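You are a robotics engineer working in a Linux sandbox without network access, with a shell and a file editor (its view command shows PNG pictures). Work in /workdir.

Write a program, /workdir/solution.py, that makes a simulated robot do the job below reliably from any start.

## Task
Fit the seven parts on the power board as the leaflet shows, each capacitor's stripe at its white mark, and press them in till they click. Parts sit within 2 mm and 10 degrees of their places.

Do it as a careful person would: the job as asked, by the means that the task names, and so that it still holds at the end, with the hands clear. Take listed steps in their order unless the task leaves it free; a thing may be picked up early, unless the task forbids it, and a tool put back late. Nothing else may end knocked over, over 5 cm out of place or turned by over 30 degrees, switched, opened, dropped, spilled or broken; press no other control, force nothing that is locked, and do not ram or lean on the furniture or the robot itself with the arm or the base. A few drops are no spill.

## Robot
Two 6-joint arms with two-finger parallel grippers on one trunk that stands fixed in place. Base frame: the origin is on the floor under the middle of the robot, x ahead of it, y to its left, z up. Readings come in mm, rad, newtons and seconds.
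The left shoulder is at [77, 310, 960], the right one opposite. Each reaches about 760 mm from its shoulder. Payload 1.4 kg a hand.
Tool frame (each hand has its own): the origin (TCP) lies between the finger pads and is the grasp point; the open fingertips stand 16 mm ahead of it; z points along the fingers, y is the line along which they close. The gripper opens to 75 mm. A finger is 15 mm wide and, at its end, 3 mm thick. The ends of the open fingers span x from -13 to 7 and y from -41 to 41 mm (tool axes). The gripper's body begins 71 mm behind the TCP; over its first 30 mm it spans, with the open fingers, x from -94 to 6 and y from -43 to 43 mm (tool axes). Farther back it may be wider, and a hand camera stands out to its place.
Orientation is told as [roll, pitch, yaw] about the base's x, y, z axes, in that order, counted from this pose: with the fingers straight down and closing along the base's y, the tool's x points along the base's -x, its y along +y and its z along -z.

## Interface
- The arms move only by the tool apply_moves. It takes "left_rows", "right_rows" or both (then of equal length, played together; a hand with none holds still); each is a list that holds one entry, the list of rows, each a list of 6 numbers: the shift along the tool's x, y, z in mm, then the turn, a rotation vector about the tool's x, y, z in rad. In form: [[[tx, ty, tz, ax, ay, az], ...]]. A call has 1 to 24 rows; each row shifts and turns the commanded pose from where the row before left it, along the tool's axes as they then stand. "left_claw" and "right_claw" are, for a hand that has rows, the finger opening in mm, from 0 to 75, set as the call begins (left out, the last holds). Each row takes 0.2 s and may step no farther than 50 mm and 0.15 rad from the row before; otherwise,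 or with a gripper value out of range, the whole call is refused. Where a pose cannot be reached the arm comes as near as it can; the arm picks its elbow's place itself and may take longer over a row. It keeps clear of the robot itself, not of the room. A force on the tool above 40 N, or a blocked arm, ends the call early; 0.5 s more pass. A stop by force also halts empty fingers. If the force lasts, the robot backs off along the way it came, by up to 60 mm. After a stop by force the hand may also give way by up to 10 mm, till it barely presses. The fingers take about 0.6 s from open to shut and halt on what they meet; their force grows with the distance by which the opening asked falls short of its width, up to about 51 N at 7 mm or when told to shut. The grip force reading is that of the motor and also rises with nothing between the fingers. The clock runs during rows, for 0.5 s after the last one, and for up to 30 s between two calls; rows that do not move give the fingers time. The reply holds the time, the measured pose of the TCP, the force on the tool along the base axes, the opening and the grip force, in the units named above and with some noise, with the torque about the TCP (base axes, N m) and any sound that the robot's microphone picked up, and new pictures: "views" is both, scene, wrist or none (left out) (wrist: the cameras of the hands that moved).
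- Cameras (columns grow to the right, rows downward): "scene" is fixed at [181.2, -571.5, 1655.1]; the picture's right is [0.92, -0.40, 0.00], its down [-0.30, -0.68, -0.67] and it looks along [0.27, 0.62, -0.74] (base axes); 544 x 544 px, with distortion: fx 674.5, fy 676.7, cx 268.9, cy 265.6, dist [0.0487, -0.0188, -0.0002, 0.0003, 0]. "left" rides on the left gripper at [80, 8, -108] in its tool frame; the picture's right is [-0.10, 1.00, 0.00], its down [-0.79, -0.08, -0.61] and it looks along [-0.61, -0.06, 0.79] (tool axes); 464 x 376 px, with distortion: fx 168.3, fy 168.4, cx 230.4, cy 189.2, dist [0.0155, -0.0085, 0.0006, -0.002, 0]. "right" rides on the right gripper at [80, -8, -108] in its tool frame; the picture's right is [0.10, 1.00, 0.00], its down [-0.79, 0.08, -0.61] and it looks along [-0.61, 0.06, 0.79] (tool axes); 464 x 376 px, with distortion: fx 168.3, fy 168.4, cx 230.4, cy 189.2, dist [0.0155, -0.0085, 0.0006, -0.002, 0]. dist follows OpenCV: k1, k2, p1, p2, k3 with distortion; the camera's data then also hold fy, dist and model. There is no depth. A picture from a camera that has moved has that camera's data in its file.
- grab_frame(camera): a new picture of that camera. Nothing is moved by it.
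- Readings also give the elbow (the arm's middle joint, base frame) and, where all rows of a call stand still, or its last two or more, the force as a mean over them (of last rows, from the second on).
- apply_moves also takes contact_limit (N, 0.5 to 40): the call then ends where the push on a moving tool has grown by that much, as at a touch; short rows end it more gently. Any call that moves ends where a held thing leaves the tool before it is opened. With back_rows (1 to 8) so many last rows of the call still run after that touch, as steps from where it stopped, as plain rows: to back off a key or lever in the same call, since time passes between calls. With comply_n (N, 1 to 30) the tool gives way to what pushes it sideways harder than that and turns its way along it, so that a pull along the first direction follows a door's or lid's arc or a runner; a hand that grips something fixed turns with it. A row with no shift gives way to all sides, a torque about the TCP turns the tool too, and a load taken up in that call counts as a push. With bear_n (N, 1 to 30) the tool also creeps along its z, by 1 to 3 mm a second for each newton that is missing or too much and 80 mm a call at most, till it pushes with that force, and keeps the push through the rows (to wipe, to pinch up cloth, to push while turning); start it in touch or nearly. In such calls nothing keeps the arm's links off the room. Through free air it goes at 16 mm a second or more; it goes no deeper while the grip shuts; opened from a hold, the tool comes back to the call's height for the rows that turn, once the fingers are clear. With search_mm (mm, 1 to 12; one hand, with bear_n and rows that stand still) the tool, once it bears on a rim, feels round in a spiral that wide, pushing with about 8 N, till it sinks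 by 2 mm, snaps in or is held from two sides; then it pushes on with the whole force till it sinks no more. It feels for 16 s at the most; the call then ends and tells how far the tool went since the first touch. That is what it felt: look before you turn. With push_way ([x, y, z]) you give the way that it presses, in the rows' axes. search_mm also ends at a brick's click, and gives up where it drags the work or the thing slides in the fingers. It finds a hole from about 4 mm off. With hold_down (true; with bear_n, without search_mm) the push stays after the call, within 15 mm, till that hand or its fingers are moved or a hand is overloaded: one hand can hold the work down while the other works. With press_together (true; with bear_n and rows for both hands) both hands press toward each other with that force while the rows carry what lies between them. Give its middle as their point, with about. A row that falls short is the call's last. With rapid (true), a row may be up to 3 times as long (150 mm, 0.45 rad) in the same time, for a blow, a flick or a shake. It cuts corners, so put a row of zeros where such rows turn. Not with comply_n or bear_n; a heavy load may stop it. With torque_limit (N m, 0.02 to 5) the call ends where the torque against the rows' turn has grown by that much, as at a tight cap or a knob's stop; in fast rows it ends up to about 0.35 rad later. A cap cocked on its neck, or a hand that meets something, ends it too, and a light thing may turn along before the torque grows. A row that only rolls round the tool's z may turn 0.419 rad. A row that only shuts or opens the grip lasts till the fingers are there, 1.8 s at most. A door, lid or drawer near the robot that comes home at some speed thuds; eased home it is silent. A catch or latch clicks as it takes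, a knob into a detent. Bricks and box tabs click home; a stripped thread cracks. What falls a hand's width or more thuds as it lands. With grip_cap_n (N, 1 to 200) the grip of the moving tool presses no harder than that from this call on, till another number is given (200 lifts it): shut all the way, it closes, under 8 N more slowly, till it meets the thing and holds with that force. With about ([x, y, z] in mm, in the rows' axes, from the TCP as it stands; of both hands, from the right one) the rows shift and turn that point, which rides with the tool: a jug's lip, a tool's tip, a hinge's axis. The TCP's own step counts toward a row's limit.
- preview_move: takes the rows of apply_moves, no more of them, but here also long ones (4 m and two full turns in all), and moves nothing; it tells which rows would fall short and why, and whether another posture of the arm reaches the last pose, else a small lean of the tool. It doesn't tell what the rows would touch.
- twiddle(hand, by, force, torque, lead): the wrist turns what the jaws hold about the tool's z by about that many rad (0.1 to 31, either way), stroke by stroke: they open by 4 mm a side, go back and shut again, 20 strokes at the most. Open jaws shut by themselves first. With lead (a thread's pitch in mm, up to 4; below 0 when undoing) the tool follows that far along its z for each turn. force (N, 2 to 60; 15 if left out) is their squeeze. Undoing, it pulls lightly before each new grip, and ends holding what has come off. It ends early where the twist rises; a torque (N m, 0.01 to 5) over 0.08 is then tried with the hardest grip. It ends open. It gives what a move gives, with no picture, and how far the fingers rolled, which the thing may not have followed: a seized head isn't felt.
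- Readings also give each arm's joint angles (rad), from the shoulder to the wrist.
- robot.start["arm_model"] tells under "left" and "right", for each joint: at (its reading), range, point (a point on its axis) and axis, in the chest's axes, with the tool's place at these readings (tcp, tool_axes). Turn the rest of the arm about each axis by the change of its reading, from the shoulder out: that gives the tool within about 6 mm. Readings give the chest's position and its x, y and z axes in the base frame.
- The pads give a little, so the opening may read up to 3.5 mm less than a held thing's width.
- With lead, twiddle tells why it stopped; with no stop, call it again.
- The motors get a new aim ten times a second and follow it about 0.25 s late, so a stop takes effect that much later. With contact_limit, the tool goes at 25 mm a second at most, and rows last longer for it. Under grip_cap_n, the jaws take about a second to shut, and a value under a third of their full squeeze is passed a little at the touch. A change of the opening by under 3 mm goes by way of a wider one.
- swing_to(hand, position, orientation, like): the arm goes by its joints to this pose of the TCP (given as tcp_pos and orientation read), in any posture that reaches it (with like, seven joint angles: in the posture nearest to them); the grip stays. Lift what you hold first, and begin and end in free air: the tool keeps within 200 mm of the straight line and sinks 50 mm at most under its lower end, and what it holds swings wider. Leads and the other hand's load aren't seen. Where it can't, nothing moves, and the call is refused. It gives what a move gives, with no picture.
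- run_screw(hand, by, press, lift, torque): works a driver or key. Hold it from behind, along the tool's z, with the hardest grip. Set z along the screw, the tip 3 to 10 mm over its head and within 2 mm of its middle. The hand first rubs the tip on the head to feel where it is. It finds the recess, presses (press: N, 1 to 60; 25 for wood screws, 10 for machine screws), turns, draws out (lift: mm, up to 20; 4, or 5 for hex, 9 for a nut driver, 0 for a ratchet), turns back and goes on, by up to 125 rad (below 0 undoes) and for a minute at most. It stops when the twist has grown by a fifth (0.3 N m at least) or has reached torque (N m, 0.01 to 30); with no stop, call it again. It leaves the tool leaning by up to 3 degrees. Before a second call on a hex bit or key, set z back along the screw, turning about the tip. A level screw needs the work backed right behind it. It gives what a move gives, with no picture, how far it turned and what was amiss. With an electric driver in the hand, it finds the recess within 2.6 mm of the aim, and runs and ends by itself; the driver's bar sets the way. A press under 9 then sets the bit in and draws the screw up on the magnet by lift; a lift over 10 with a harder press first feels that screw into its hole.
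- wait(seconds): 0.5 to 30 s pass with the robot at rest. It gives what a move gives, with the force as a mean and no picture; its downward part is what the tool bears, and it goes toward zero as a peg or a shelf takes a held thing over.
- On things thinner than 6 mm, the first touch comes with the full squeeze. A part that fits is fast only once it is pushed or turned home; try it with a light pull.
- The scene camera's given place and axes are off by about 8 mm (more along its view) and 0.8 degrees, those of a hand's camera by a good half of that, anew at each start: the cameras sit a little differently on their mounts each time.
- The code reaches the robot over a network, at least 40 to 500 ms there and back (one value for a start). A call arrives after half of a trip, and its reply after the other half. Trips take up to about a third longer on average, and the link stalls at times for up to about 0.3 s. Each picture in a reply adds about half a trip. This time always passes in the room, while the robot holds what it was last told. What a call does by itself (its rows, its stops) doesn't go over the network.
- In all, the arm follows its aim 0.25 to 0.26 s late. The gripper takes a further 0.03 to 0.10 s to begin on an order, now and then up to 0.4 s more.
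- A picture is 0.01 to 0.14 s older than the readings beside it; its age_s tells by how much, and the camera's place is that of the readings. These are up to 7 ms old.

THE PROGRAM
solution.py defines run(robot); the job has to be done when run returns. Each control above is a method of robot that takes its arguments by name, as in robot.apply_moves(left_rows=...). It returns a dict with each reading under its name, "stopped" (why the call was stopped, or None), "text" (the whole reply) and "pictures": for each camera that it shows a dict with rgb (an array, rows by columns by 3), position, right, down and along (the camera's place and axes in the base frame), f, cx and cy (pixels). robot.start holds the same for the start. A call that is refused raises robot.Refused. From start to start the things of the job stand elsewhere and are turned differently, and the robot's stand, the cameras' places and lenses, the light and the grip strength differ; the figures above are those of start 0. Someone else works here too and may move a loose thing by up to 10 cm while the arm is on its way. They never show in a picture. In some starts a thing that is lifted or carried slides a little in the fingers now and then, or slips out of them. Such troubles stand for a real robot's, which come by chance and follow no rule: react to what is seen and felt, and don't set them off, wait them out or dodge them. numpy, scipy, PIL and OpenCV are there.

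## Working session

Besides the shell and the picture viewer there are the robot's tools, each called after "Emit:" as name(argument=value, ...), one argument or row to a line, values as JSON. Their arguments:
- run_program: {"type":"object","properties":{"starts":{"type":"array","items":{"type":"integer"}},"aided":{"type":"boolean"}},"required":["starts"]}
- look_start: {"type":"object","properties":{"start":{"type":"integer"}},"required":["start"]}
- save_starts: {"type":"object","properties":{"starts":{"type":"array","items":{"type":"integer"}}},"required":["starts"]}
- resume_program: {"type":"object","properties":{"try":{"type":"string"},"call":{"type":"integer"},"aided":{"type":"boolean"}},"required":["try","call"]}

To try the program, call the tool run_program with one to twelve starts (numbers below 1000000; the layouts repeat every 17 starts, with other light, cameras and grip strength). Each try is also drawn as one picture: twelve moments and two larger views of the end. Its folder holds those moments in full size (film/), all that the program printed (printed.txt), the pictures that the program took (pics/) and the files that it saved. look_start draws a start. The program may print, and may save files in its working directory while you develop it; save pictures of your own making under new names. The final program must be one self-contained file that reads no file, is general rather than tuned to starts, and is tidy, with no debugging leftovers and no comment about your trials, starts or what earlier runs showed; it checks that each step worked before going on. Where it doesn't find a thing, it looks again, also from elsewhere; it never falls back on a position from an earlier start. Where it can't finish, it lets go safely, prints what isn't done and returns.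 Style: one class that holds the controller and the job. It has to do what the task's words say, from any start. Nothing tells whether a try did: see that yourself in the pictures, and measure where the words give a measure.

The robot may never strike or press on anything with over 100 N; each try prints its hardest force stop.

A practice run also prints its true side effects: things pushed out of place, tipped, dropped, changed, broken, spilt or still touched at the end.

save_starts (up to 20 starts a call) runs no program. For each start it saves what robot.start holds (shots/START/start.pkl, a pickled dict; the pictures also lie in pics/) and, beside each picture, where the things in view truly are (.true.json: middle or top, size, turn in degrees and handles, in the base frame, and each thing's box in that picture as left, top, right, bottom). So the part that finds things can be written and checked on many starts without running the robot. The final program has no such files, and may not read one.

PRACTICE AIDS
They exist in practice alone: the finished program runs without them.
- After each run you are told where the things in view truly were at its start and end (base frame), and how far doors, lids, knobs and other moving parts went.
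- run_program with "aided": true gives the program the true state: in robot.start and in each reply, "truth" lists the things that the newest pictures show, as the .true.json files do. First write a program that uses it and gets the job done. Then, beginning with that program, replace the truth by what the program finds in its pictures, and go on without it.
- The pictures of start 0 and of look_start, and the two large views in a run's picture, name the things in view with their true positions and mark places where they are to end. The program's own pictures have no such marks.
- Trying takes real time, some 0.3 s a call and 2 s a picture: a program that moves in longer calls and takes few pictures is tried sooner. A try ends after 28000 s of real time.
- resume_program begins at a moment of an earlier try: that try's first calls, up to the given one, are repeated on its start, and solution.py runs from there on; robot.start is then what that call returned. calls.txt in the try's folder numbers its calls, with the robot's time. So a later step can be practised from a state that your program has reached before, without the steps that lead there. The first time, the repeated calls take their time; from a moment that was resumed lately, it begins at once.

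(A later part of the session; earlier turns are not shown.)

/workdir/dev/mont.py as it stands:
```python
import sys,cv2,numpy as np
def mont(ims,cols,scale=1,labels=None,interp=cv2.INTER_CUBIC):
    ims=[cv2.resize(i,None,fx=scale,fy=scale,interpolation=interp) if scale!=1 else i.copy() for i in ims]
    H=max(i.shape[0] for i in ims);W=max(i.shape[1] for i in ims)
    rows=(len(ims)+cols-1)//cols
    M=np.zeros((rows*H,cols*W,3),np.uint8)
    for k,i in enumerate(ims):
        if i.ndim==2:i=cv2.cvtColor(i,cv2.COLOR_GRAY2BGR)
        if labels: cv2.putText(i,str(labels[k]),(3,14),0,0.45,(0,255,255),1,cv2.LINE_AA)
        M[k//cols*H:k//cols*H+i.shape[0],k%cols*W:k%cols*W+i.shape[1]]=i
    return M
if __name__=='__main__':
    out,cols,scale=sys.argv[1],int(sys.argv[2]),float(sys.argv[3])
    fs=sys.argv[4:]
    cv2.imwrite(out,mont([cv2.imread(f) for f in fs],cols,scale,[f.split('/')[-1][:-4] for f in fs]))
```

```bash
cd /workdir; cat src/80_job.py src/68_choose.py
```

```text
    # ------------------------------------------------------------ the job

    def prepare_job(self):
        self.chance = np.random.default_rng(0)
        self.grasps = {kind.name: grasps_of(kind) for kind in (JACK, CHOKE, SMALL_CAP, TRANSFORMER, HEAT_SINK, LARGE_CAP)}
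        self.held = {hand: None for hand in SIDE}
        self.shunned = {hand: [] for hand in SIDE}
        self.parts = [Record(kind=kind, place=place, pose=None, last_seen=None, seated=False,
                             laid_down=0, doubted=0, searches=0) for kind, place in LEAFLET]
        self.white = {hand: np.full(3, 255.0) for hand in SIDE}
        self.fixtures = dict(SURROUNDINGS)
        self.open_table, self.edge = np.zeros((len(MAP_Y), len(MAP_X)), bool), MAP_X[0]
        self.rest_joints = {hand: inverse(hand, tool_pose((265, 400 * side, 960), 0, 15 * DEG)) for hand, side in SIDE.items()}
        self.aloft = np.tile(np.eye(4), (12000, 1, 1))
        self.aloft[:, :3, :3] = Rotation.from_quat(self.chance.normal(size=(12000, 4))).as_matrix()
        self.aloft[:, :3, 3] = self.chance.uniform((125, -120, 855), (245, 120, 960), (12000, 3))

    def advance(self, part):
        """Takes a part one step on its way into the board."""
        hand = self.holder(part)
        if hand is None and part.pose is None:
            self.find_again(part)
        elif hand is None:
            self.pick(part)
        elif self.held[hand].doubt:
            self.inspect(hand)
        else:
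            plan = self.plan(part, {hand: (grasp_of(part.kind, self.held[hand].grip)[None], np.zeros(1))}, True)
            self.log("PLAN", part.kind.name, hand, plan.cost, "seat" if plan.seat is not None else ("pass", plan.take["width"], plan.take["area"], self.passing_costs(hand, grasp_of(part.kind, self.held[hand].grip), plan.take[None])) if plan.take is not None else "lay", grasp_of(part.kind, self.held[hand].grip)["area"])  #DBG
            if plan.seat is not None:
                self.insert(hand, plan.seat)
            elif plan.take is not None:
                self.hand_over(hand, plan)
            else:
                self.lay_down(hand, self.best_laying(hand))

    def attempt(self, step, *arguments):
        """Tells whether a step worked, and prints why if it didn't."""
        try:
            step(*arguments)
        except (Mishap, self.robot.Refused, np.linalg.LinAlgError, cv2.error) as mishap:
            print(f"Setback: {mishap}.")
            self.log("!!!", mishap)  #DBG
            return False
        return True

    def overdue(self):
        return self.reply["clock"] - self.robot.start["clock"] > WORKING_TIME

    def fit(self, part):
        """Works on a part till it sits in the board or there is no hope of that, and leaves the hands empty."""
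        self.shunned, setbacks, part.searches = {hand: [] for hand in SIDE}, 0, 0
        self.log("=====", part.kind.name, time.process_time())  #DBG
        for _ in range(40):
            setbacks += not self.attempt(self.advance, part)
            lost = part.searches > 1 and part.pose is None and part.last_seen is None and not self.holder(part)
            if part.seated or lost or setbacks > SETBACKS or self.overdue():
                break
        for hand in list(SIDE) * 3:
            if self.held[hand]:
                self.attempt(self.put_away, hand)
        if part.seated:
            self.secure(part, 8)

    def put_away(self, hand):
        frames, costs = self.laying_options(hand, on_pins=True)
        if costs.min() == np.inf:
            raise Mishap(f"the {hand} hand can't lay its part down")
        self.lay_down(hand, frames[costs.argmin()])

    def run(self):
        if any(self.attempt(self.survey) for _ in range(2)):
            self.attempt(self.find_parts, list(SIDE))
            for part in self.parts * 2:
                if not (part.seated or any(self.held.values()) or self.overdue()):
                    self.fit(part)
            if not any(self.held.values()):
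                self.secure(self.parts[-1], 11)
            for hand in list(SIDE) * 2:
                self.attempt(self.park, hand)
        undone = [part.kind.name for part in self.parts if not part.seated]
        print("Not fitted: " + ", ".join(undone) + "." if undone else "All seven parts sit in the board.")
        if self.loose():
            print(f"Not pressed home: {self.loose()} of the parts in the board popped up and didn't click again.")


def run(robot):
    BoardFitter(robot).run()
    # ------------------------------------------------------------ choosing grasps

    def posture_costs(self, hand, tools, far):
        """Rates a stack of tool poses that are reached from the poses far; inf where the arm can't take them."""
        q, before = self.rough_joints(hand, tools), self.rough_joints(hand, far)
        margin, elbow = np.minimum(leeway(q), leeway(before)), np.minimum(q, before)[:, 2]
        costs = 0.05 / np.maximum(margin, 0.01) + 0.1 / np.maximum(elbow - 0.3, 0.01)
        for failed in self.shunned[hand]:
            costs += 3 * np.exp(-((q - failed) ** 2).sum(1) / 0.2)
        return np.where((margin > 0.065) & (elbow > 0.5), costs, np.inf)

    def grasp_costs(self, hand, frame, grasps, room, back, skip=None):
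        """Rates grasps on a part at frame, with the fingers open by room; inf where they can't be taken.

        The tool must also be able to stand back by that shift, or along its own axis if back is a number."""
        tools = frame @ grasps["tool"]
        lean = np.arccos(np.clip(-tools[:, 2, 2], -1, 1))
        costs = self.posture_costs(hand, tools, tools @ shift(z=-back) if np.isscalar(back) else pose(None, back) @ tools)
        tips = carry(tools, np.array([(FLAT_X, 0, TIP_Z), (FINGER_BACK[-1], 0, TIP_Z)]))
        costs[(lean > 57 * DEG) | (self.fixed_gap(tips).min(1) < -0.3)] = np.inf
        costs += (lean / (45 * DEG)) ** 2 + 40 / grasps["area"]
        tested, gaps = self.some_of(costs, 2500), np.full(len(grasps), -1.0)
        for width in np.unique(grasps["width"][tested]):
            some = tested[grasps["width"][tested] == width]
            gaps[some] = self.hand_gaps(hand, tools[some], round(width + room), skip, BODY_MARGIN)
        return costs + np.where(gaps > -0.3, 3 / np.maximum(gaps, 1.2) + 3 * np.maximum(1.2 - gaps, 0), np.inf)

    def pick_options(self, part, hand, frame):
        """The grasps by which a hand can pick a part up from this pose, and their costs."""
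        kind, up = part.kind, frame[2, :3]
        if kind.round and abs(up[2]) < 0.9:
            grasps = spun(self.grasps[kind.name], [math.atan2(up[0], -up[1])])
        else:
            grasps = self.all_grasps(kind)
        upward = up @ grasps["tool"][:, :3, :3]
        some = (upward[:, 2] < -0.5) & (abs(upward[:, 1]) < 0.65)
        costs = self.grasp_costs(hand, frame, grasps[some], APPROACH_ROOM, STAND_OFF, part) + (upward[some, 1] / 0.3) ** 2
        return grasps[some][costs < np.inf], costs[costs < np.inf]

    def seats(self, part):
        """The poses, in the board's frame, in which a part sits right."""
        return [shift(*part.place) @ pose(rot_z(spin)) for spin in (0, math.pi)[:1 + part.kind.half_turn]]

    def seat_costs(self, part, hand, grasps):
        """Rates grasps for setting a part into the board, for each of its seats."""
        kind, tools = part.kind, grasps["tool"]
        offset = (grasps["centre"] - kind.tips.mean(0)) * (1, 1, 0)
        lever = norm(np.cross(offset, tools[:, :3, 1]), axis=1)
        extra = (lever / 4) ** 2 + kind.round * (1 + tools[:, 1, 0]) * 0.6
        hover = HOVER if len(grasps) > 1 else HOVER / 2
        return np.array([self.grasp_costs(hand, self.board @ seat, grasps, RELEASE_ROOM, hover * UP, part) + extra
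                         for seat in self.seats(part)])

    def some_of(self, costs, count, spread=1.5):
        """Numbers of some of the options that can be taken; the cheaper are the likelier."""
        chosen = np.argsort(costs - spread * self.chance.gumbel(size=len(costs)))[:count]
        return chosen[costs[chosen] < np.inf]

    def all_grasps(self, kind):
        grasps = self.grasps[kind.name]
        return spun(grasps, np.arange(0, 180, 22.5) * DEG) if kind.round else grasps

    def seat_options(self, part, hand, count):
        """Some of the grasps by which a hand can set a part into the board, and their costs."""
        grasps = self.all_grasps(part.kind)
        grasps = grasps[grasps["tool"][:, 2, 2] < -0.5]
        costs = self.seat_costs(part, hand, grasps).min(0)
        some = self.some_of(costs, count)
        return grasps[some], costs[some]

    def passing_costs(self, hand, give, takes):
        return passing_costs(hand, give, takes, self.eye(OTHER[hand])[:3, 3])

    def aloft_costs(self, hand, tools):
        """Rates tool poses for work in the air: low and far from the table's edge, so that a part that drops isn't lost."""
        corners = carry(tools, np.vstack([hand_boxes(hand, 0)[0], (0, 0, TIP_Z), -WRIST_TO_TCP]))
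        spare = np.minimum(corners[..., 2] - BOARD_Z - 45, corners[..., 0] - TRUNK_X - 15) - (45, 35, 15, 20, 5, 45)
        costs = self.posture_costs(hand, tools, tools @ shift(z=-STAND_OFF)) + (tools[:, 2, 3] - BOARD_Z - 60) / 150
        return np.where(spare.min(1) > 0, costs + 0.5 * ramp(tools[:, 0, 3] - self.edge, 180, 120), np.inf)

    def aloft_poses(self, hand):
        """Tool poses between the table's edge and the board, turned every way, with their costs."""
        tools = shift(self.edge) @ self.aloft
        costs = self.aloft_costs(hand, tools)
        return tools[costs < np.inf], costs[costs < np.inf]

    def meeting(self, hand, poses, across, opening):
        """The best of a hand's poses for meeting the other hand, which is to stand at across from it."""
        tools, costs = poses
        costs = costs + self.aloft_costs(OTHER[hand], tools @ across)
        for k in np.argsort(costs)[:8]:
            aims = [(hand, tools[k])] + [(OTHER[hand], tools[k] @ across @ shift(z=-back)) for back in (0, STAND_OFF)]
            joints = [self.joints_for(*aim) for aim in aims]
            if costs[k] == np.inf or any(q is None for q in joints):
                continue
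            giver, *takers = (self.stance(arm, q, opening) for (arm, _), q in zip(aims, joints))
            if (min(self.room_gap(stance) for stance in (giver, *takers)) > 20
                    and min(self.arms_gap(giver, taker, hands=False) for taker in takers) > 30):
                return Record(cost=costs[k], joints=joints[0])
        return None

    def best_pass(self, part, hand, gives, costs, passes):
        """The cheapest plan to pass a part on from one of the grasps gives and into the board; None if there is none."""
        some_gives = self.some_of(costs, 120 if passes == 1 else 20)
        gives, costs, count = gives[some_gives], costs[some_gives], min(PAIRS // len(some_gives), 3000)
        if passes == 1:
            takes, later = self.seat_options(part, OTHER[hand], count)
        else:
            takes = self.chance.choice(self.all_grasps(part.kind), count)
            later = 40 / takes["area"]
        totals = costs[:, None] + [self.passing_costs(hand, give, takes) for give in gives] + later + passes * PASSING
        if passes == 2:
            some, (ends, last) = self.some_of(totals.min(0), 120, 0.5), self.seat_options(part, hand, 200)
            onward = [np.min(last + self.passing_costs(OTHER[hand], take, ends), initial=np.inf) for take in takes[some]]
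            takes, totals = takes[some], totals[:, some] + onward
        poses, plans, tried = self.aloft_poses(hand), [], []
        for flat in np.argsort(totals, None)[:600]:
            number, take, cost = flat // len(takes), takes[flat % len(takes)], totals.flat[flat]
            if cost == np.inf or len(tried) > 60 or any(plan.cost < cost + 1.5 for plan in plans):
                break
            across = inv(gives[number]["tool"]) @ take["tool"]
            if all(norm(across[:3, :3] - old) > 0.3 for old in tried):
                tried.append(across[:3, :3])
                meeting = self.meeting(hand, poses, across, take["width"] + APPROACH_ROOM)
                if meeting:
                    plans.append(Record(cost=cost + meeting.cost, hand=hand, number=some_gives[number], take=take,
                                        joints=meeting.joints, seat=None))
        return min(plans, key=lambda plan: plan.cost, default=None)

    def plan(self, part, options, may_lay_down):
        """The cheapest way of a part into the board; options tells for each hand the grasps it may begin with.

        The plan names the hand, the grasp's number and what comes next: the seat, the other hand's grasp, or
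        neither, if the part is first to be laid down where it is easier to get at."""
        options, plans = {hand: some for hand, some in options.items() if len(some[0])}, []
        for hand, (grasps, costs) in options.items():
            totals = costs + self.seat_costs(part, hand, grasps)
            seat, number = np.unravel_index(totals.argmin(), totals.shape)
            plans.append(Record(cost=totals.min(), hand=hand, number=number, take=None, seat=self.seats(part)[seat]))
            if may_lay_down:
                plans.append(Record(cost=costs.min() + LAYING_DOWN + 4 * part.laid_down, hand=hand,
                                    number=costs.argmin(), take=None, seat=None))
        for passes in (1, 2):
            for hand, (grasps, costs) in sorted(options.items(), key=lambda option: option[1][1].min()):
                if all(plan.cost > costs.min() + 2 + passes * (PASSING + 3) for plan in plans):
                    plans += filter(None, [self.best_pass(part, hand, grasps, costs, passes)])
        return min((plan for plan in plans if plan.cost < np.inf), key=lambda plan: plan.cost, default=None)

    def laying_options(self, hand, on_pins=False):
        """Poses on the free table in which a hand can lay down what it holds, and their costs."""
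        held = self.held[hand]
        kind, grasp = held.part.kind, grasp_of(held.part.kind, held.grip)
        ground = map_points(TABLE_Z + 40)[::12, ::12]
        spare = cv2.distanceTransform(self.open_table.astype(np.uint8), cv2.DIST_L2, 3)[::12, ::12] * MAP_STEP
        for box in self.fixtures.values():
            spare = np.minimum(spare, box_distance(carry(box.back, ground), box.half + (0, 0, 40)))
        for part in self.parts_near(ground):
            spare = np.minimum(spare, norm(ground - part.pose[:3, 3], axis=2) - 25)
        free = (spare > 30) & (abs(ground[..., 0] - 390) < 130) & (abs(ground[..., 1]) < 420)
        places = ground[free]
        roomy = 40 / spare[free] + 4 * ramp(places[:, 0] - self.edge, 130, 40) + 2 * ramp(abs(places[:, 1]), 250, 420)
        ways = np.cross(UP, held.grip[1, :3]) * np.array([[1], [-1]]) if kind.round else kind.rests[1:]
        frames, costs = [], []
        for way, yaw, drop in itertools.product([*ways] + [UP] * on_pins, range(0, 360, 30), (1, 5, 12)):
            rotation = rot_z(yaw * DEG) @ turn_between(unit(way), UP)
            origin = -rotation @ kind.middle * (1, 1, 0) + (drop - 40 - (kind.points @ rotation[2]).min()) * UP
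            for k in self.some_of(roomy, 8):
                frames.append(pose(rotation, places[k] + origin))
                costs.append(roomy[k] + 0.4 * drop + 2 * (angle_between(way, held.upward) > 20 * DEG))
        if not frames:
            raise Mishap("there is no free place on the table")
        frames = np.array(frames)
        return frames, costs + self.grasp_costs(hand, frames, np.tile(grasp, len(frames)), RELEASE_ROOM, HOVER * UP)

    def best_laying(self, hand):
        """The pose in which to lay a part down so that it is easiest to get into the board from there."""
        part = self.held[hand].part
        frames, costs = self.laying_options(hand)
        some, options, origins = self.some_of(costs, 16, 0.6), {}, {}
        if not len(some):
            part.laid_down += 2
            raise Mishap(f"the {hand} hand can't lay the {part.kind.name} down")
        for picker in SIDE:
            grasps, picking = zip(*(self.pick_options(part, picker, frames[k]) for k in some))
            origins[picker] = np.repeat(some, list(map(len, grasps)))
            options[picker] = np.hstack(grasps), np.hstack(picking) + costs[origins[picker]]
        plan = self.plan(part, options, False)
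        return frames[origins[plan.hand][plan.number] if plan else costs.argmin()]
```

```bash
cd /workdir; ls; ls -d tries/023* 2>/dev/null || ls -d */023* ; cat dev/lib.py | head -60
```

```text
dev
pics
runs
shots
solution.py
src
start0
runs/023_start2001
runs/023_start2002
runs/023_start2003
runs/023_start2004
runs/023_start2005
runs/023_start2006
runs/023_start2007
runs/023_start2008
runs/023_start2009
runs/023_start2010
runs/023_start2011
runs/023_start2012
import sys,glob,os
sys.path.insert(0,'/workdir/dev')
_src=''.join(open(f).read() for f in sorted(glob.glob('/workdir/src/*.py')))+open('/workdir/dev/dbg.py').read()
open('/tmp/lib_src.py','w').write(_src)
exec(compile(_src,'/tmp/lib_src.py','exec'))
from mont import mont
def offline(start,quiet=True):
    f=BoardFitter(Record(start=start))
    f.log=(lambda *a:None) if quiet else print
    return f
def tape(path):
    f=open(path if path.endswith('.pkl') else path+'/tape.pkl','rb');out=[]
    while True:
        try: out.append(pickle.load(f))
        except EOFError: return out
def show(kind,frame,shot,size=200,both=True):
    r=compare(kind,frame,shot,slopes=False);back=inv(OPPONENT).T
    to=lambda a:(255*np.clip(a@back,0,1)[...,::-1]**.8).astype(np.uint8)
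    d,u=getattr(r,'drawn',(shot.image,shot.usable));d=to(d);d[~u]=d[~u]//2+np.uint8([0,0,90])
    a=cv2.resize(to(shot.image),(size,size),interpolation=cv2.INTER_CUBIC)
    g=((np.arange(size)+.5)/size*len(shot.rays)-.5-shot.half)/shot.f
    dep,lab=cast(kind.solids,np.dstack(np.meshgrid(g,g)).astype(np.float32),inv(frame)@shot.camera)
    l=np.where(lab<0,-1,lab//FACES*4+np.where(lab%FACES>=14,3,np.minimum(lab%FACES,2)))
    for i,s in enumerate(kind.solids):
        if s.axis is not None: l[l==i*4+2]=i*4+1
    e=(l!=np.roll(l,1,0))|(l!=np.roll(l,1,1));e[::2,::2]=e[1::2,1::2]=False;b=a.copy();b[e]=(0,255,0)
    return [b,cv2.resize(d,(size,size),interpolation=cv2.INTER_CUBIC)] if both else [b]
KIND={k.name:k for k,_ in LEAFLET}
def as_truth(fit):
    """centre, tilt of a fit in the truth's terms"""
    k=fit.kind;c=carry(fit.pose,(0,0,(k.height-5)/2));return c,np.degrees(np.arccos(np.clip(fit.pose[2,2],-1,1)))
class Replay:
    """plays a tape back to the program, whatever it asks"""
    class Refused(Exception): pass
    def __init__(s,path): s.T=tape(path);s.start=s.T[0][4];s.n=0
    def __getattr__(s,name):
        def call(**k):
            s.n+=1;assert s.T[s.n][1]==name,(s.n,name,s.T[s.n][1]);return s.T[s.n][4]
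        return call
RUNS={0:'010_start102',1:'010_start103',2:'011_start121',3:'010_start105',4:'010_start106',5:'010_start107',6:'010_start108',7:'010_start109',8:'010_start110',9:'011_start128',10:'010_start112',11:'010_start113',12:'011_start114',13:'011_start115',14:'011_start116',15:'011_start117',16:'011_start118'}
def rows_of(f,h,k,start):
    F=[start]
    for w in k.get(h+'_rows',[[]])[0]: F.append(F[-1]@twist(np.array(w)))
    return F
def dataset(run):
    """fitter with the run's final calibration, and all its views (with tag, n, truth)"""
    run='/workdir/runs/'+RUNS.get(run,run);T=tape(run);f=offline(T[0][4]);V=[];f.T=T;f.paths={}
    for n,name,k,tag,r in T:
        if n:
            F={h:rows_of(f,h,k,f.command[h]) for h in SIDE if h+'_rows' in k};f.paths[n]=F
            f.absorb(r,() if r.get('stopped') else {h:[q for q in (inverse(h,x) for x in F[h][1:]) if q is not None] for h in F})
            for h in F: f.command[h]=f.read_pose(h) if r.get('stopped') else F[h][-1]
        for h,p in r.get('pictures',{}).items():
            if h in SIDE: v=f.view(h,p);v.tag=tag;v.n=n;v.truth=r.get('truth');V.append(v)
    c=pickle.load(open(run+'/cal.pkl','rb'));f.unknowns,f.board=c[:2]
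    if len(c)>2: f.sightings,f.truth=c[2:4]
    return f,V
def overlay(v,cam,polys,scale=2,col=(0,0,255)):
    im=cv2.resize(v.rgb[...,::-1],None,fx=scale,fy=scale,interpolation=cv2.INTER_CUBIC)
    for P in polys:
```

```bash
cd /workdir; cat src/30_parts.py src/35_grasp.py
```

```text
# ---------------------------------------------------------------- the parts

# Each material's usual colour, and how much its brightness and its hue vary from face to face.
MATERIALS = dict(black=((0.16, 0.16, 0.18), 0.10, 0.02), blue=((0.16, 0.25, 0.55), 0.12, 0.08),
                 white=((0.75, 0.75, 0.75), 0.18, 0.03), metal=((0.46, 0.46, 0.49), 0.24, 0.06),
                 yellow=((0.68, 0.56, 0.10), 0.16, 0.12), red=((0.6, 0.15, 0.1), 0.12, 0.08),
                 copper=((0.42, 0.22, 0.08), 0.13, 0.07), green=((0.18, 0.36, 0.17), 0.12, 0.07),
                 pink=((0.68, 0.48, 0.55), 0.2, 0.08))
OPPONENT = np.array([[1 / 3, 1 / 3, 1 / 3], [0.5, 0, -0.5], [-0.25, 0.5, -0.25]], np.float32)
PIN_LENGTH = 5.0
FACES, STRIPE = 16, 14


def slab(material, x, y, z):
    low, high = np.array([x, y, z], float).T
    return Record(material=material, axis=None, middle=(low + high) / 2, half=(high - low) / 2)


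def rod(material, axis, middle, radius, length, stripe=0.0):
    half = np.full(3, float(radius))
    half[axis] = length / 2
    return Record(material=material, axis=axis, middle=np.array(middle, float), half=half, stripe=stripe)


def pinch(axis, faces, *patches, force=200):
    """Two faces across an axis, and the ranges along the other two axes where fingers find a hold on them."""
    spots = np.array([spot for patch in patches
                      for spot in itertools.product(*(np.arange(low + 0.5, high) for low, high in patch))])
    return Record(way=np.eye(3)[axis], width=faces[1] - faces[0], force=force,
                  spots=np.insert(spots, axis, np.mean(faces), 1))


def resting_ways(points, middle):
    """The directions in a part that can point up while it lies on a level face."""
    faces = ConvexHull(points - middle).equations
    feet = -faces[:, :3] * faces[:, 3:]
    steady = (feet @ faces[:, :3].T + faces[:, 3]).max(1) < 0.15
    ways = [UP]
    for face in sorted(faces[steady], key=lambda face: -face[3]):
        if all(angle_between(-face[:3], way) > 25 * DEG for way in ways):
            ways.append(-face[:3])
    return np.array(ways)


def flips(centre, *turns):
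    """Turns of a part about a point in it, each given as degrees about its x, y and z."""
    return [pose(None, centre) @ pose(rot_x(x * DEG) @ rot_y(y * DEG) @ rot_z(z * DEG)) @ inv(pose(None, centre))
            for x, y, z in turns]


def make_kind(name, solids, pins, bodies, pinches, twins, half_turn=False):
    """A part in its own frame: the origin is the middle of its seat and the axes are the board's.

    solids are what is seen of it, bodies the simpler shapes that bound it, pinches where it can be gripped,
    twins the turns after which it looks much the same."""
    solids = solids + [rod("metal", 2, (x, y, -2.2), 0.55, 4.4) for x, y in pins]
    tips = np.array([(x, y, -PIN_LENGTH) for x, y in pins])
    points = [tips]
    for body in bodies:
        surface = box_points(body.half, 5.5)
        if body.axis is not None:
            across = [k for k in range(3) if k != body.axis]
            surface[:, across] /= np.maximum(norm(surface[:, across], axis=1) / body.half[across[0]], 1)[:, None]
        points.append(surface + body.middle)
    points = np.vstack(points)
    low, high = points[len(tips):].min(0), points[len(tips):].max(0)
    middle = (low + high) / 2
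    materials = ["white" if face >= STRIPE else solid.material for solid in solids for face in range(FACES)]
    shades = [MATERIALS[material] for material in materials]
    return Record(name=name, solids=solids, tips=tips, bodies=bodies, points=points, half_turn=half_turn,
                  pinches=pinches, twins=twins,
                  middle=middle, half=(high - low) / 2, height=high[2], radius=norm(points - middle, axis=1).max(),
                  round=len(bodies) == 1 and bodies[0].axis is not None, rests=resting_ways(points, middle),
                  materials=np.array([list(MATERIALS).index(material) for material in materials]),
                  colours=np.array([colour for colour, _, _ in shades]),
                  spreads=np.array([(light, hue, hue * 0.6) for _, light, hue in shades]))


def capacitor(name, material, radius, height, pitch):
    can = rod(material, 2, (0, 0, height / 2), radius - 0.15, height, stripe=31.5 * DEG)
    return make_kind(name, [can, rod("metal", 2, (0, 0, height - 0.4), 0.7 * radius, 1.0)],
                     [(0, -pitch / 2), (0, pitch / 2)], [can], [pinch(0, (-radius, radius), ((-2, 2), (0, height)))],
                     flips(can.middle, (0, 180, 0), *((0, 0, spin) for spin in range(60, 360, 60))))


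def barrel_jack():
    body, nose = slab("black", (-11, 7), (-6.3, 6.3), (0.2, 11)), rod("metal", 0, (9, 0, 5.9), 4.5, 4)
    solids = [body, nose, rod("black", 0, (10.6, 0, 5.9), 2.75, 1.0), slab("metal", (-8.5, -6.2), (-6.6, 6.6), (3.1, 11.2)),
              slab("metal", (-0.5, 3.5), (-1, 1), (10, 11.1))]
    pins = [(-7.4, 0), (2.6, 0), (-2.4, -4.5)]
    return make_kind("barrel jack", solids, pins, [body, nose],
                     [pinch(0, (-11, 11), ((-3, 3), (2, 10))), pinch(1, (-6.5, 6.5), ((-11, 7), (0, 11))),
                      pinch(2, (-PIN_LENGTH, 11), *(((x - 1.5, x + 1.4), (y - 1.5, y + 1.4)) for x, y in pins), force=12)],
                     flips((0, 0, 5.7), (90, 0, 0), (180, 0, 0), (270, 0, 0), (0, 0, 180)))


def ring_choke():
    base = slab("black", (-10.7, 10.7), (-6.7, 6.7), (0, 3))
    solids = [base]
    for angle in np.arange(14) * 360 / 14:
        wound = abs(math.sin(angle * DEG)) > 0.3
        x, z = 7.1 * math.sin(angle * DEG), 13.6 + 7.1 * math.cos(angle * DEG)
        solids.append(rod("copper" if wound else "green", 1, (x, 0, z), 3.1, 8 if wound else 5.8))
    return make_kind("ring choke", solids, [(-7.5, 0), (7.5, 0)], [base, rod("copper", 1, (0, 0, 13.6), 10.4, 10)],
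                     [pinch(0, (-10.7, 10.7), ((-5, 5), (11.3, 15.3)), ((-7, 7), (0, 3))),
                      pinch(1, (-5, 5), ((-7, 7), (6, 21)))], flips((0, 0, 12), (0, 180, 0)), half_turn=True)


def transformer():
    base, core = slab("black", (-13, 13), (-13, 13), (0, 3.9)), slab("black", (-14.9, 14.9), (-5.9, 5.9), (3.9, 25.1))
    winding = slab("yellow", (-9.6, 9.6), (-11.2, 11.2), (5.5, 21.2))
    solids = [base, core, winding, slab("yellow", (-15.1, 15.1), (-4.3, 4.3), (5.8, 25.3)),
              rod("red", 2, (0, -8.2, 21.3), 2.3, 0.8)]
    return make_kind("transformer", solids, [(-4, 10), (4, 10), (-9, -10), (9, -10)], [base, core, winding],
                     [pinch(0, (-15, 15), ((-6, 6), (4, 25))), pinch(1, (-11.5, 11.5), ((-9, 9), (6, 21)))],
                     flips((0, 0, 12), (0, 0, 180)))


def heat_sink():
    chip = slab("black", (-5.1, 5.1), (-7.3, -2.6), (0, 13.5))
    solids = [slab("metal", (-12.3, 12.3), (-2.6, 0.5), (0, 27.5)), chip, slab("metal", (-5.1, 5.1), (-3.6, -2.6), (13.5, 20.4)),
              rod("black", 1, (0, -4.7, 17.1), 2.55, 2)]
    solids += [slab("metal", (x - 0.7, x + 0.7), (0.5, 7.4), (0, 27.5)) for x in np.linspace(-11.6, 11.6, 6)]
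    pins = [(-9, -1.2), (9, -1.2), (0, -5.7)]
    return make_kind("heat sink", solids, pins, [slab("metal", (-12, 12), (-2.6, 7.4), (0, 27.5)), chip],
                     [pinch(0, (-12, 12), ((-2.7, 7.3), (0, 27))), pinch(1, (-7.5, 7.5), ((-5, 5), (0, 13))),
                      pinch(2, (-PIN_LENGTH, 27), *(((x - 2, x + 1.9), (y - 1.5, y + 1.4)) for x, y in pins), force=15)],
                     flips((0, 2.4, 13.5), (180, 0, 0), (0, 180, 0), (0, 0, 180)))


JACK, CHOKE, TRANSFORMER, HEAT_SINK = barrel_jack(), ring_choke(), transformer(), heat_sink()
SMALL_CAP = capacitor("small capacitor", "blue", 6.5, 20.9, 5)
LARGE_CAP = capacitor("large capacitor", "black", 11, 31.5, 10)
# The leaflet's steps: what goes where on the board.
LEAFLET = [(JACK, (52.4, -28)), (CHOKE, (-43, -26)), (SMALL_CAP, (44, 29)), (SMALL_CAP, (44, 2)),
           (TRANSFORMER, (0, 20)), (HEAT_SINK, (3, -26.3)), (LARGE_CAP, (-44, 20))]


def part_distance(kind, points):
    """Distance of points, given in the part's frame, from its body."""
    nearest = np.inf
    for body in kind.bodies:
        local, half = points - body.middle, body.half
        if body.axis is not None:
            across = [k for k in range(3) if k != body.axis]
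            local = np.stack([norm(local[..., across], axis=-1), local[..., body.axis]], -1)
            half = half[[across[0], body.axis]]
        nearest = np.minimum(nearest, box_distance(local, half))
    return nearest


def grown(kind, margin):
    """A part's bodies with a margin all round."""
    return [Record(axis=body.axis, middle=body.middle, half=body.half + margin, stripe=0) for body in kind.bodies]


def fixture(frame, half):
    return Record(pose=frame, back=inv(frame), half=np.array(half, float))


# ---------------------------------------------------------------- grasps

GRASP = np.dtype([("tool", float, (4, 4)), ("width", float), ("area", float), ("centre", float, 3)])
APPROACH_ROOM, RELEASE_ROOM = 14.0, 8.0
BODY_MARGIN, HANDS_MARGIN = 7.0, 18.0
STAND_OFF, HOVER = 34.0, 45.0
PASSING, LAYING_DOWN, PAIRS = 1.5, 11.5, 24000
SETBACKS, WORKING_TIME = 12, 3600.0
STAR_POINTS = [rot_z(k * 165 * DEG)[:, 0] * np.interp(k, (0, 1, 3, 11, 14), (0, 0.7, 1.4, 1.2, 0.15)) for k in range(15)]
STAR = np.vstack([np.linspace(a, b, 4)[1:] for a, b in zip(STAR_POINTS, STAR_POINTS[1:])])
SIDES = np.array([unit(way) for way in itertools.product((-2, -1, 0, 1, 2), repeat=3) if 2 in np.abs(way)])


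def grasps_of(kind):
    """The ways to grip a part: the tool's pose in its frame, the opening, the area held and that area's centre."""
    found = []
    for hold, side, angle in itertools.product(kind.pinches, (1, -1), range(0, 360, 15)):
        across, along = side * hold.way, turn(hold.way * angle * DEG) @ np.roll(hold.way, 1)
        axes, middle = np.c_[np.cross(across, along), across, along], hold.spots.mean(0)
        spots, points = (hold.spots - middle) @ axes, (kind.points - middle) @ axes
        wider = points[abs(points[:, 1]) > hold.width / 2 + 0.7]
        x, z = (grid.reshape(-1, 1) for grid in np.meshgrid(np.arange(-15.5, 18, 1.5), np.arange(-27, 0.1, 1.5)))
        held = pad_share(spots[:, 0] - x, spots[:, 2] - z)
        free = (off_pad(wider[:, 0] - x, wider[:, 2] - z) > 1.5).all(1)
        for k in np.flatnonzero(free & (held.sum(1) > max(14, kind.radius - 2))):
            found.append((pose(axes, middle + axes @ (x[k, 0], 0, z[k, 0])), hold.width, held[k].sum(),
                          held[k] @ hold.spots / held[k].sum()))
    return np.array(found, GRASP)


def spun(grasps, angles):
    """The grasps, turned about the part's own axis by each of the angles."""
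    result = np.tile(grasps, (len(angles), 1))
    for row, angle in zip(result, angles):
        row["tool"], row["centre"] = pose(rot_z(angle)) @ row["tool"], row["centre"] @ rot_z(angle).T
    return result.ravel()


def pinch_of(kind, grip):
    return max(kind.pinches, key=lambda hold: abs(hold.way @ grip[1, :3]))


def grasp_of(kind, grip):
    """The grasp that a part's pose in the hand amounts to."""
    hold = pinch_of(kind, grip)
    x, _, z = carry(grip, hold.spots).T
    held = pad_share(x, z) + 1e-6
    return np.array((inv(grip), hold.width, held.sum(), held @ hold.spots / held.sum()), GRASP)


def centred(kind, grip):
    """A part's pose in the hand, once the fingers have brought it to their middle and squared it up."""
    way, centre = pinch_of(kind, grip).way, grasp_of(kind, grip)["centre"]
    if kind.round:
        way, centre = grip[1, :3] * (1, 1, 0), centre * UP
    way, centre = grip[:3, :3] @ way, carry(grip, centre)
    return pose(turn_between(way, (0, np.sign(way[1]), 0)), centre * (1, 0, 1)) @ pose(None, -centre) @ grip


def followed(kind, tool, old, new):
    """A tool's pose, moved along with a part from old to new; a round part's spin doesn't count."""
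    if kind.round:
        new = pose(turn_between(old[:3, 2], new[:3, 2]) @ old[:3, :3], new[:3, 3])
    return new @ inv(old) @ tool


def passing_costs(hand, give, takes, eye):
    """Rates the other hand's grasps on a part that hand holds by the grasp give; inf where the hands would meet.

    eye is the place of the other hand's camera on its tool: it should see the part, and not against the hand."""
    costs, width = np.full(len(takes), np.inf), round(float(give["width"]))
    for opening in np.unique(takes["width"]):
        some, opening = np.flatnonzero(takes["width"] == opening), round(opening)
        across = inv(give["tool"]) @ takes["tool"][some]
        giving, taking = (hand, width, RELEASE_ROOM / 2), (OTHER[hand], opening, APPROACH_ROOM / 2 - 2)
        tips = finger_points(*taking[1:]).reshape(4, 4, -1, 3)[::3, ::2, -5:].reshape(-1, 3)
        clear = finger_distance(carry(across, tips), *giving[1:]).min(1) > 2
        some, across, gaps = some[clear], across[clear], []
        for frames, one, two in ((across, taking, giving), (inv(across), giving, taking)):
            fingers, body = carry(frames, finger_points(*one[1:])), carry(frames, body_points(*one[:2]))
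            gaps += [finger_distance(fingers, *two[1:]),
                     body_distance(np.hstack([fingers[:, ::5], body]), *two[:2]) - HANDS_MARGIN]
        gaps = np.hstack(gaps).min(1)
        centre = carry(inv(give["tool"]), takes["centre"][some])
        ray = centre - carry(across, eye[None])[:, 0]
        sight = centre[:, None] + ray[:, None] * np.r_[-0.7:-0.05:0.05, 0.15:1:0.1][:, None]
        blocked = np.clip(1 - hand_distance(sight, hand, width) / 8, 0, 1)
        costs[some] = (np.where(gaps > 2, 9 / np.maximum(gaps, 1), np.inf)
                       + 2 * blocked[:, :13].max(1) + 0.7 * blocked[:, 13:].max(1))
    return costs
```

```bash
cd /workdir; cat src/40_fit.py
```

```text
# ---------------------------------------------------------------- drawing a part and fitting it to pictures

NOISE = np.array([0.06, 0.035, 0.025], np.float32)
PICTURE_BLUR = 0.85
EVIDENCE = 0.15
SCAN_STEP = 1.4
SURE = 250.0


def ray_ways(rays, camera):
    r = camera[..., None, None, :3, :3].astype(np.float32)
    return [rays[..., 0] * r[..., k, 0] + rays[..., 1] * r[..., k, 1] + r[..., k, 2] for k in range(3)]


def cast(solids, rays, camera):
    """Depth and face number where each ray meets the solids; camera, or a stack of them, is given in their frame."""
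    way = ray_ways(rays, camera)
    per = [1 / np.where(abs(w) < 1e-6, np.float32(1e-6), w) for w in way]
    span = [abs(p) for p in per]
    depth, label = np.full(way[0].shape, np.inf, np.float32), np.full(way[0].shape, -1, np.int16)
    for number, solid in enumerate(solids):
        offset = np.moveaxis(np.float32(solid.middle - camera[..., None, None, :3, 3]), -1, 0)
        half = solid.half.tolist()
        axes = range(3) if solid.axis is None else [solid.axis]
        enter = [offset[k] * per[k] - half[k] * span[k] for k in axes]
        leave = [near + 2 * half[k] * span[k] for near, k in zip(enter, axes)]
        if solid.axis is not None:
            i, j = (k for k in range(3) if k != solid.axis)
            square = way[i] * way[i] + way[j] * way[j] + 1e-9
            aside = way[i] * offset[j] - way[j] * offset[i]
            inside = half[i] ** 2 * square - aside * aside
            middle, chord = (way[i] * offset[i] + way[j] * offset[j]) / square, np.sqrt(abs(inside)) / square
            chord = np.copysign(chord, inside)
            enter.append(middle - chord)
            leave.append(middle + chord)
        near = functools.reduce(np.maximum, enter)
        hit = (near < functools.reduce(np.minimum, leave)) & (near < depth) & (near > 0)
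        face = (near == enter[1])[hit].astype(np.int16)
        if solid.axis is None:
            face[(near == enter[2])[hit]] = 2
        elif half[i] > 4:
            face += face * (3 * np.clip(aside[hit] / np.sqrt(square[hit]) / half[i] + 1, 0, 1.99)).astype(np.int16)
            if solid.stripe:
                x, y, z = ((near * way[k] - offset[k])[hit] for k in range(3))
                striped = (y * math.tan(solid.stripe) < -abs(x)) & (z > 0.01 - half[2])
                face[striped] = STRIPE + (face[striped] > 0)
        depth[hit], label[hit] = near[hit], face + number * FACES
    return depth, label


def finger_depth(rays, camera, opening, grow):
    """Depth at which rays meet the fingers, grown by a margin; camera is given in the tool's frame."""
    way, depth = np.stack(ray_ways(rays, camera)), np.full(rays.shape[:2], np.inf, np.float32)
    for side, (thick, slope, front) in itertools.product((1, -1), ((4.9, 0.16, TIP_Z), (2.5, 0.42, -5))):
        planes = np.array([(1, 0, 0, FLAT_X), (0, 0, 1, front), (0, 0, -1, 100), (-0.72, 0, 0.69, 14.6),
                           (0, -side, 0, -opening / 2), (0, side, slope, opening / 2 + thick)])
        planes[:, 3] += grow * np.array([1, 1, 1, 1, 0.3, 1])
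        rate = np.tensordot(planes[:, :3].astype(np.float32), way, 1)
        reach = np.float32(planes[:, 3] - planes[:, :3] @ camera[:3, 3])[:, None, None] / (rate + 1e-9)
        near, far = np.where(rate < 0, reach, 0).max(0), np.where(rate < 0, np.inf, reach).min(0)
        depth = np.where(near < far, np.minimum(depth, near), depth)
    return depth


def spread_over(image, known, sigma=1.5):
    """Fills in an image from its known pixels."""
    total = weight = 0
    known = known.astype(np.float32)
    for scale, share in ((1, 1), (2.5, 1e-2), (8, 1e-4)):
        total = total + share * blur(image * known[..., None], sigma * scale)
        weight = weight + share * blur(known, sigma * scale)
    return (total + 1e-9 * image) / (weight[..., None] + 1e-9)


def ray_grid(half, f, factor=1):
    steps = ((np.arange((2 * half + 1) * factor) + 0.5) / factor - 0.5 - half) / f
    return np.dstack(np.meshgrid(steps, steps)).astype(np.float32)


def make_shot(view, camera, centre, radius, step):
    """What a camera at the same place would show that looks straight at a ball, with pixels of at least step mm."""
    local = (centre - camera[:3, 3]) @ camera[:3, :3]
    turned = pose(turn_between(UP, local))
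    grain = norm(local) / view.lens.f * max(local[2] / norm(local), 0.4) ** 1.5
    step = max(step, 0.9 * grain)
    half, f = math.ceil(radius / step) + 2, norm(local) / step
    rays = ray_grid(half, f)
    pixels = project(view.lens, inv(turned), np.dstack([rays, np.ones(rays.shape[:2])])).reshape(rays.shape)
    smooth = 0.5 * math.sqrt(max((step / grain) ** 2 - 1, 0.1))
    rgb = cv2.remap(blur(balanced(view), smooth), pixels.astype(np.float32), None, cv2.INTER_CUBIC)
    return Record(view=view, camera=camera @ turned, turned=turned, f=f, half=half, step=step, rays=rays,
                  fine=ray_grid(half, f, 2), rgb=rgb, image=rgb @ OPPONENT.T, ground=None, weight=min(step / grain, 1.5),
                  blur=math.hypot(PICTURE_BLUR, smooth) * grain / step, slip=0.7, shifted=np.zeros(3),
                  ceiling=255 / view.white, cover=np.full(rays.shape[:2], np.inf, np.float32),
                  usable=in_picture(view.lens, pixels, 1))


def ground_of(shot, known):
    """What a shot would show without the things in it, given the pixels that show bare ground."""
    filled = np.where(known[..., None], shot.image, spread_over(shot.image, known))
    return cv2.medianBlur(filled.astype(np.float32), 5)


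def misfit(difference, spread=NOISE):
    return np.log1p(((difference / spread) ** 2).sum(-1) / 6)


def scan(kind, turns, shots, centre, offsets):
    """Rates a part in each of the turns with its middle at centre plus each of the offsets. More is better."""
    frames = np.array([pose(rotation, centre - rotation @ kind.middle) for rotation in turns])
    used, total = np.unique(kind.materials), 0
    for shot in shots:
        gains = []
        for colour, light, hue in (list(MATERIALS.values())[number] for number in used):
            spread = np.hypot(NOISE, (light, hue, 0.6 * hue))
            lit, shaded = (misfit(shot.image - OPPONENT @ np.minimum(np.multiply(colour, share), shot.ceiling), spread)
                           for share in (1, 0.6))
            gains.append(misfit(shot.image - shot.ground) - np.minimum(lit + 0.15, shaded + 0.22))
        gains = np.clip(gains, -1, 1).astype(np.float32) * (shot.usable & (shot.cover == np.inf))
        size = min(math.ceil(kind.radius / shot.step), shot.half)
        label = cast(kind.solids, ray_grid(size, shot.f), inv(frames) @ shot.camera)[1]
        drawn = np.where(label < 0, -1, kind.materials[label])[:, None] == used[:, None, None]
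        local = (centre + offsets - shot.camera[:3, 3]) @ shot.camera[:3, :3]
        moves = np.rint(local[..., :2] / local[..., 2:] * shot.f).astype(int)
        reach = abs(moves).max()
        rim = reach + size - shot.half
        gains = np.pad(gains, ((0, 0), (rim, rim), (rim, rim))) if rim >= 0 else gains[:, -rim:rim, -rim:rim]
        windows = np.lib.stride_tricks.sliding_window_view(gains, drawn.shape[1:]).reshape((2 * reach + 1) ** 2, -1)
        scores = drawn.reshape(len(frames), -1).astype(np.float32) @ windows.T
        cells = (moves[..., 1] + reach) * (2 * reach + 1) + moves[..., 0] + reach
        total = total + shot.step ** 2 * np.take_along_axis(scores, np.broadcast_to(cells, (len(frames), cells.shape[-1])), 1)
    return total / len(shots)


def compare(kind, frame, shot, soften=0.0, slopes=True):
    """Draws a part into a shot with the colours that fit best. Gives the cost and its normal equations."""
    depth, label = cast(kind.solids, shot.fine, inv(frame) @ shot.camera)
    size = len(shot.rays)
    result = Record(cost=0.0, normal=np.zeros((6, 6)), pull=np.zeros(6), area=0, miss=1.0)
    present = np.bincount(label.ravel() + 1, minlength=1) > 0
    present[0] = True
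    faces = np.flatnonzero(present[1:])
    if not len(faces):
        return result
    pixel = (np.arange(2 * size)[:, None] // 2 * size + np.arange(2 * size) // 2) * (len(faces) + 1)
    shares = np.bincount((pixel + np.cumsum(present)[label + 1] - 1).ravel(), minlength=size * size * (len(faces) + 1))
    shares = blur(shares.reshape(size, size, -1).astype(np.float32) / 4, math.hypot(shot.blur, soften))
    behind, shares = shares[..., :1], shares[..., 1:]
    depth = np.minimum(np.minimum(depth[::2, ::2], depth[1::2, 1::2]), np.minimum(depth[::2, 1::2], depth[1::2, ::2]))
    hidden = (shot.cover < depth) | (shot.cover < np.inf) & (behind[..., 0] > 0.1)
    usable = blur((shot.usable & ~hidden).astype(np.float32), 0.5 + soften) > 0.85
    ground = shot.ground
    if ground is None:
        known = (behind[..., 0] > 0.98) & usable
        ground = np.where(known[..., None], shot.image, spread_over(shot.image, known))
    image, ground = (blur(a, soften) if soften else a for a in (shot.image, ground))
    near = usable & (behind[..., 0] < 0.99)
    if near.sum() < 10:
        return result
    share, wanted = shares[near], (image - behind * ground)[near]
    usual = np.minimum(kind.colours[faces], shot.ceiling) @ OPPONENT.T
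    stiff = (6 + share.sum(0)[:, None] / 4) * (NOISE / kind.spreads[faces]) ** 2
    weight = np.ones(len(share), np.float32)
    for _ in range(2):
        gram, target = share.T @ (share * weight[:, None]), (share * weight[:, None]).T @ wanted
        systems = gram + stiff.T[:, :, None] * np.eye(len(faces))
        colours = np.linalg.solve(systems, (target + stiff * usual).T[..., None])[..., 0].T.astype(np.float32)
        miss = (wanted - share @ colours) / NOISE
        weight = 1 / (1 + (miss ** 2).sum(1) / 6)
    odd_colours = (stiff * ((colours - usual) / NOISE) ** 2).sum()
    result.cost = shot.weight * (6 * (-np.log(weight) - misfit((image - ground)[near])).sum() + odd_colours)
    result.area, result.miss = near.sum(), float(-np.log(weight).mean())
    result.drawn = (shares @ colours + behind * ground, usable)  #DBG
    if slopes:
        gy, gx = ((a - b * ground)[near] * (shot.f / NOISE)
                  for a, b in zip(np.gradient(shares @ colours, axis=(0, 1)), np.gradient(1 - behind, axis=(0, 1))))
        solid = depth < np.inf
        z = (blur(np.where(solid, depth, 0), 1.0 + soften) / (blur(solid.astype(np.float32), 1.0 + soften) + 1e-12))[near]
        z = np.maximum(z, 20)[:, None]
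        x, y = shot.rays[near].T[..., None]
        push = np.stack([gx / z, gy / z, -(gx * x + gy * y) / z], -1) @ shot.camera[:3, :3].T
        lever = carry(shot.camera, np.c_[x * z, y * z, z]) - carry(frame, kind.middle)
        slope = -np.concatenate([push, np.cross(lever[:, None], push)], -1)
        for k in range(3):
            weighted = slope[:, k] * weight[:, None]
            shared = share.T @ weighted
            result.normal += shot.weight * (slope[:, k].T @ weighted - shared.T @ np.linalg.solve(systems[k], shared))
            result.pull += shot.weight * weighted.T @ miss[:, k]
    return result


def nudged(kind, frame, step):
    """A part's pose after a small shift and a turn about its middle, both along the world's axes."""
    middle = carry(frame, kind.middle)
    return pose(None, middle + step[:3]) @ pose(turn(step[3:])) @ pose(None, -middle) @ frame


def apart(kind, frame, other):
    """The step that takes a part from the pose other to the pose frame."""
    return np.r_[carry(frame, kind.middle) - carry(other, kind.middle), turn_of(frame[:3, :3] @ other[:3, :3].T)]


def trusting(*spreads):
    return np.diag(1 / np.square(spreads))


def refine(kind, frame, shots, prior, softens):
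    """Fits a part's pose to shots, each of which may be off by its slip.

    prior tells, for a pose, the step by which it is off from what is expected and the information on that."""
    slips = np.array([shot.shifted for shot in shots])
    stiff = np.repeat([1 / shot.slip ** 2 for shot in shots], 3)
    for soften in softens:
        off, trust = prior(frame)
        normal, pull = np.diag(np.r_[[0.03] * 3, [6.0] * 3, stiff]), np.r_[-trust @ off, -stiff * slips.ravel()]
        normal[:6, :6] += trust
        for number, shot in enumerate(shots):
            fit = compare(kind, pose(None, slips[number]) @ frame, shot, soften)
            spread = np.c_[np.eye(6), np.kron(np.eye(len(shots))[number], np.eye(6, 3))]
            normal += EVIDENCE / (1 + soften ** 2) * spread.T @ fit.normal @ spread
            pull += EVIDENCE / (1 + soften ** 2) * spread.T @ fit.pull
        step = np.linalg.solve(normal, pull)
        step *= 1.25 / max(1, norm(step[:3]) / 3, norm(step[3:6]) / 0.25)
        frame, slips = nudged(kind, frame, step[:6]), slips + step[6:].reshape(-1, 3)
    fits = [compare(kind, pose(None, slip) @ frame, shot, slopes=False) for slip, shot in zip(slips, shots)]
    (off, trust), area = prior(frame), sum(fit.area for fit in fits)
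    return Record(kind=kind, pose=frame, slips=slips, spread=inv(normal)[:6, :6], area=area,
                  cost=EVIDENCE * sum(fit.cost for fit in fits) + off @ trust @ off + stiff @ slips.ravel() ** 2,
                  miss=sum(fit.miss * fit.area for fit in fits) / area if area else 9.0)


def resting(kind, frame):
    """The turn about a level axis by which a part is off from lying flat, and the heights it could lie at."""
    up = frame[2, :3]
    way = kind.rests[(kind.rests @ up).argmax()]
    if kind.round and abs(way[2]) < 0.5:
        way = unit(up * (1, 1, 0))
    above = ((kind.middle - kind.points) @ way).max()
    floors = [TABLE_Z, BLOCK_Z, BOARD_Z] + [BLOCK_Z - PIN_LENGTH, BOARD_Z - PIN_LENGTH] * bool(way[2] > 0.99)
    return turn_of(turn_between(UP, frame[:3, :3] @ way)), np.array(floors) + above


def lying_prior(kind, tilt, drop):
    """Expects a part to lie flat on the table, a block or the board, but gives way where it plainly doesn't."""
    def prior(frame):
        lean, heights = resting(kind, frame)
        gaps = carry(frame, kind.middle)[2] - heights
        off = np.r_[0, 0, gaps[abs(gaps).argmin()], lean]
        lean_spread, drop_spread = math.hypot(tilt, norm(lean) / 4), math.hypot(drop, off[2] / 3)
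        return off, trusting(1e3, 1e3, drop_spread, lean_spread, lean_spread, 1e3)
    return prior


def polished(fits, shots, tilt, drop):
    """Refines guesses at how a part lies. Gives the fits, the best first."""
    return sorted((refine(fit.kind, fit.pose, shots, lying_prior(fit.kind, tilt, drop), (0.8, 0, 0, 0)) for fit in fits),
                  key=lambda fit: fit.cost)


def holding_prior(kind, grip, slide, tilt, spin):
    """Expects a part near a pose in the hand; the fingers leave it free to slide and tilt between them."""
    spread = np.diag(np.square([slide, 0.6, slide, 0.012, tilt, 0.012]))
    spread[3:, 3:] += kind.round * spin ** 2 * np.outer(grip[:3, 2], grip[:3, 2])
    trust = inv(spread)
    return lambda frame: (apart(kind, frame, grip), trust)


def standing_prior(kind, prior, board):
    """Adds to a prior that the part's pins stand on the board."""
    def standing(frame):
        off, trust = prior(frame)
        foot, up = carry(frame, kind.tips.mean(0)), board[:3, 2]
        slope = np.r_[up, np.cross(foot - carry(frame, kind.middle), up)] / 0.3
        both = trust + np.outer(slope, slope)
        return np.linalg.solve(both, trust @ off + slope * ((foot - board[:3, 3]) @ up) / 0.3), both
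    return standing


def distinct(fits, count):
    """The best of the fits that differ from each other."""
    kept = []
    for fit in sorted(fits, key=lambda fit: fit.cost):
        if len(kept) < count and not any(alike(fit, other) for other in kept):
            kept.append(fit)
    return kept


def with_rivals(fits, count, share):
    """The best of the fits, and the best of each other kind of part that gains at least that share of what they do."""
    fits = distinct(fits, len(fits))
    return [fit for k, fit in enumerate(fits)
            if k < count or fit.cost < share * fits[0].cost and all(fit.kind is not other.kind for other in fits[:k])]


def alike(fit, other, angle=27 * DEG):
    if fit.kind is not other.kind:
        return False
    steps = [apart(fit.kind, fit.pose @ pose(rot_z(spin)), other.pose) for spin in (0, math.pi)[:1 + fit.kind.half_turn]]
    return any(norm(step[:3]) < 7 and norm(step[3:]) < angle for step in steps)


def convincing(fits, gain, rivalry):
    """Tells whether the best fit explains enough for what it leaves unexplained, and more than other kinds of parts do."""
    best = fits[0]
    return (best.miss < 0.45 and best.cost < -gain * max(best.miss, 0.12) * best.area
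            and all(fit.kind is best.kind or fit.cost > rivalry * best.cost for fit in fits))


def weigh(part, fits):
    """Gives the best of the fits, and keeps all that come near it as the ways in which the part may be turned."""
    fits = distinct(fits, 6)
    best = fits[0]
    part.ways = [Record(turn=inv(best.pose) @ fit.pose, cost=fit.cost - best.cost)
                 for fit in fits if fit.kind is best.kind and fit.cost < best.cost + SURE]
    return best


def lined_up(kind, frame, shot, reach):
    """The shift across a shot's line of sight, by up to reach, at which a part fits it best."""
    steps = np.linspace(-reach, reach, 5)
    moves = [shot.camera[:3, :2] @ step for step in itertools.product(steps, steps) if norm(step) < 1.2 * reach]
    return min(moves, key=lambda move: (move @ move) / shot.slip ** 2
               + EVIDENCE * compare(kind, pose(None, move) @ frame, shot, 1.0, slopes=False).cost)


def lying_guesses(kind, shots, centre, reach, floors, thorough):
    """The likeliest ways in which a part of this kind lies near centre, with its lowest point at one of the floors.

    A thorough list is longer, and holds the best guess for each face that the part can rest on."""
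    ways = list(kind.rests)
    if kind.round:
        ways = [UP, -UP] + [rot_z(spin * DEG) @ (1, 0, 0) for spin in range(0, 360, 60)]
    turns = np.array([rot_z(yaw * DEG) @ turn_between(way, UP) for way in ways for yaw in range(0, 360, 20)])
    steps = np.arange(-reach, reach + 0.1, SCAN_STEP)
    level = np.array([(x, y, 0) for x in steps for y in steps if math.hypot(x, y) <= reach])
    heights = ((kind.middle - kind.points) @ turns[:, 2].T).max(0)[:, None] + floors
    offsets = (level + (heights - centre[2])[..., None, None] * UP).reshape(len(turns), -1, 3)
    scores = scan(kind, turns, shots, centre, offsets)
    guesses = [Record(kind=kind, cost=-row.max(), pose=pose(rotation, centre + moves[row.argmax()] - rotation @ kind.middle))
               for rotation, moves, row in zip(turns, offsets, scores)]
    if thorough:
        return distinct(distinct(guesses, 10) + [distinct(guesses[k:k + 18], 1)[0] for k in range(0, len(turns), 18)], 20)
    return distinct([guess for guess in guesses if -guess.cost > max(0.6 * scores.max(), 5)], 5)
```

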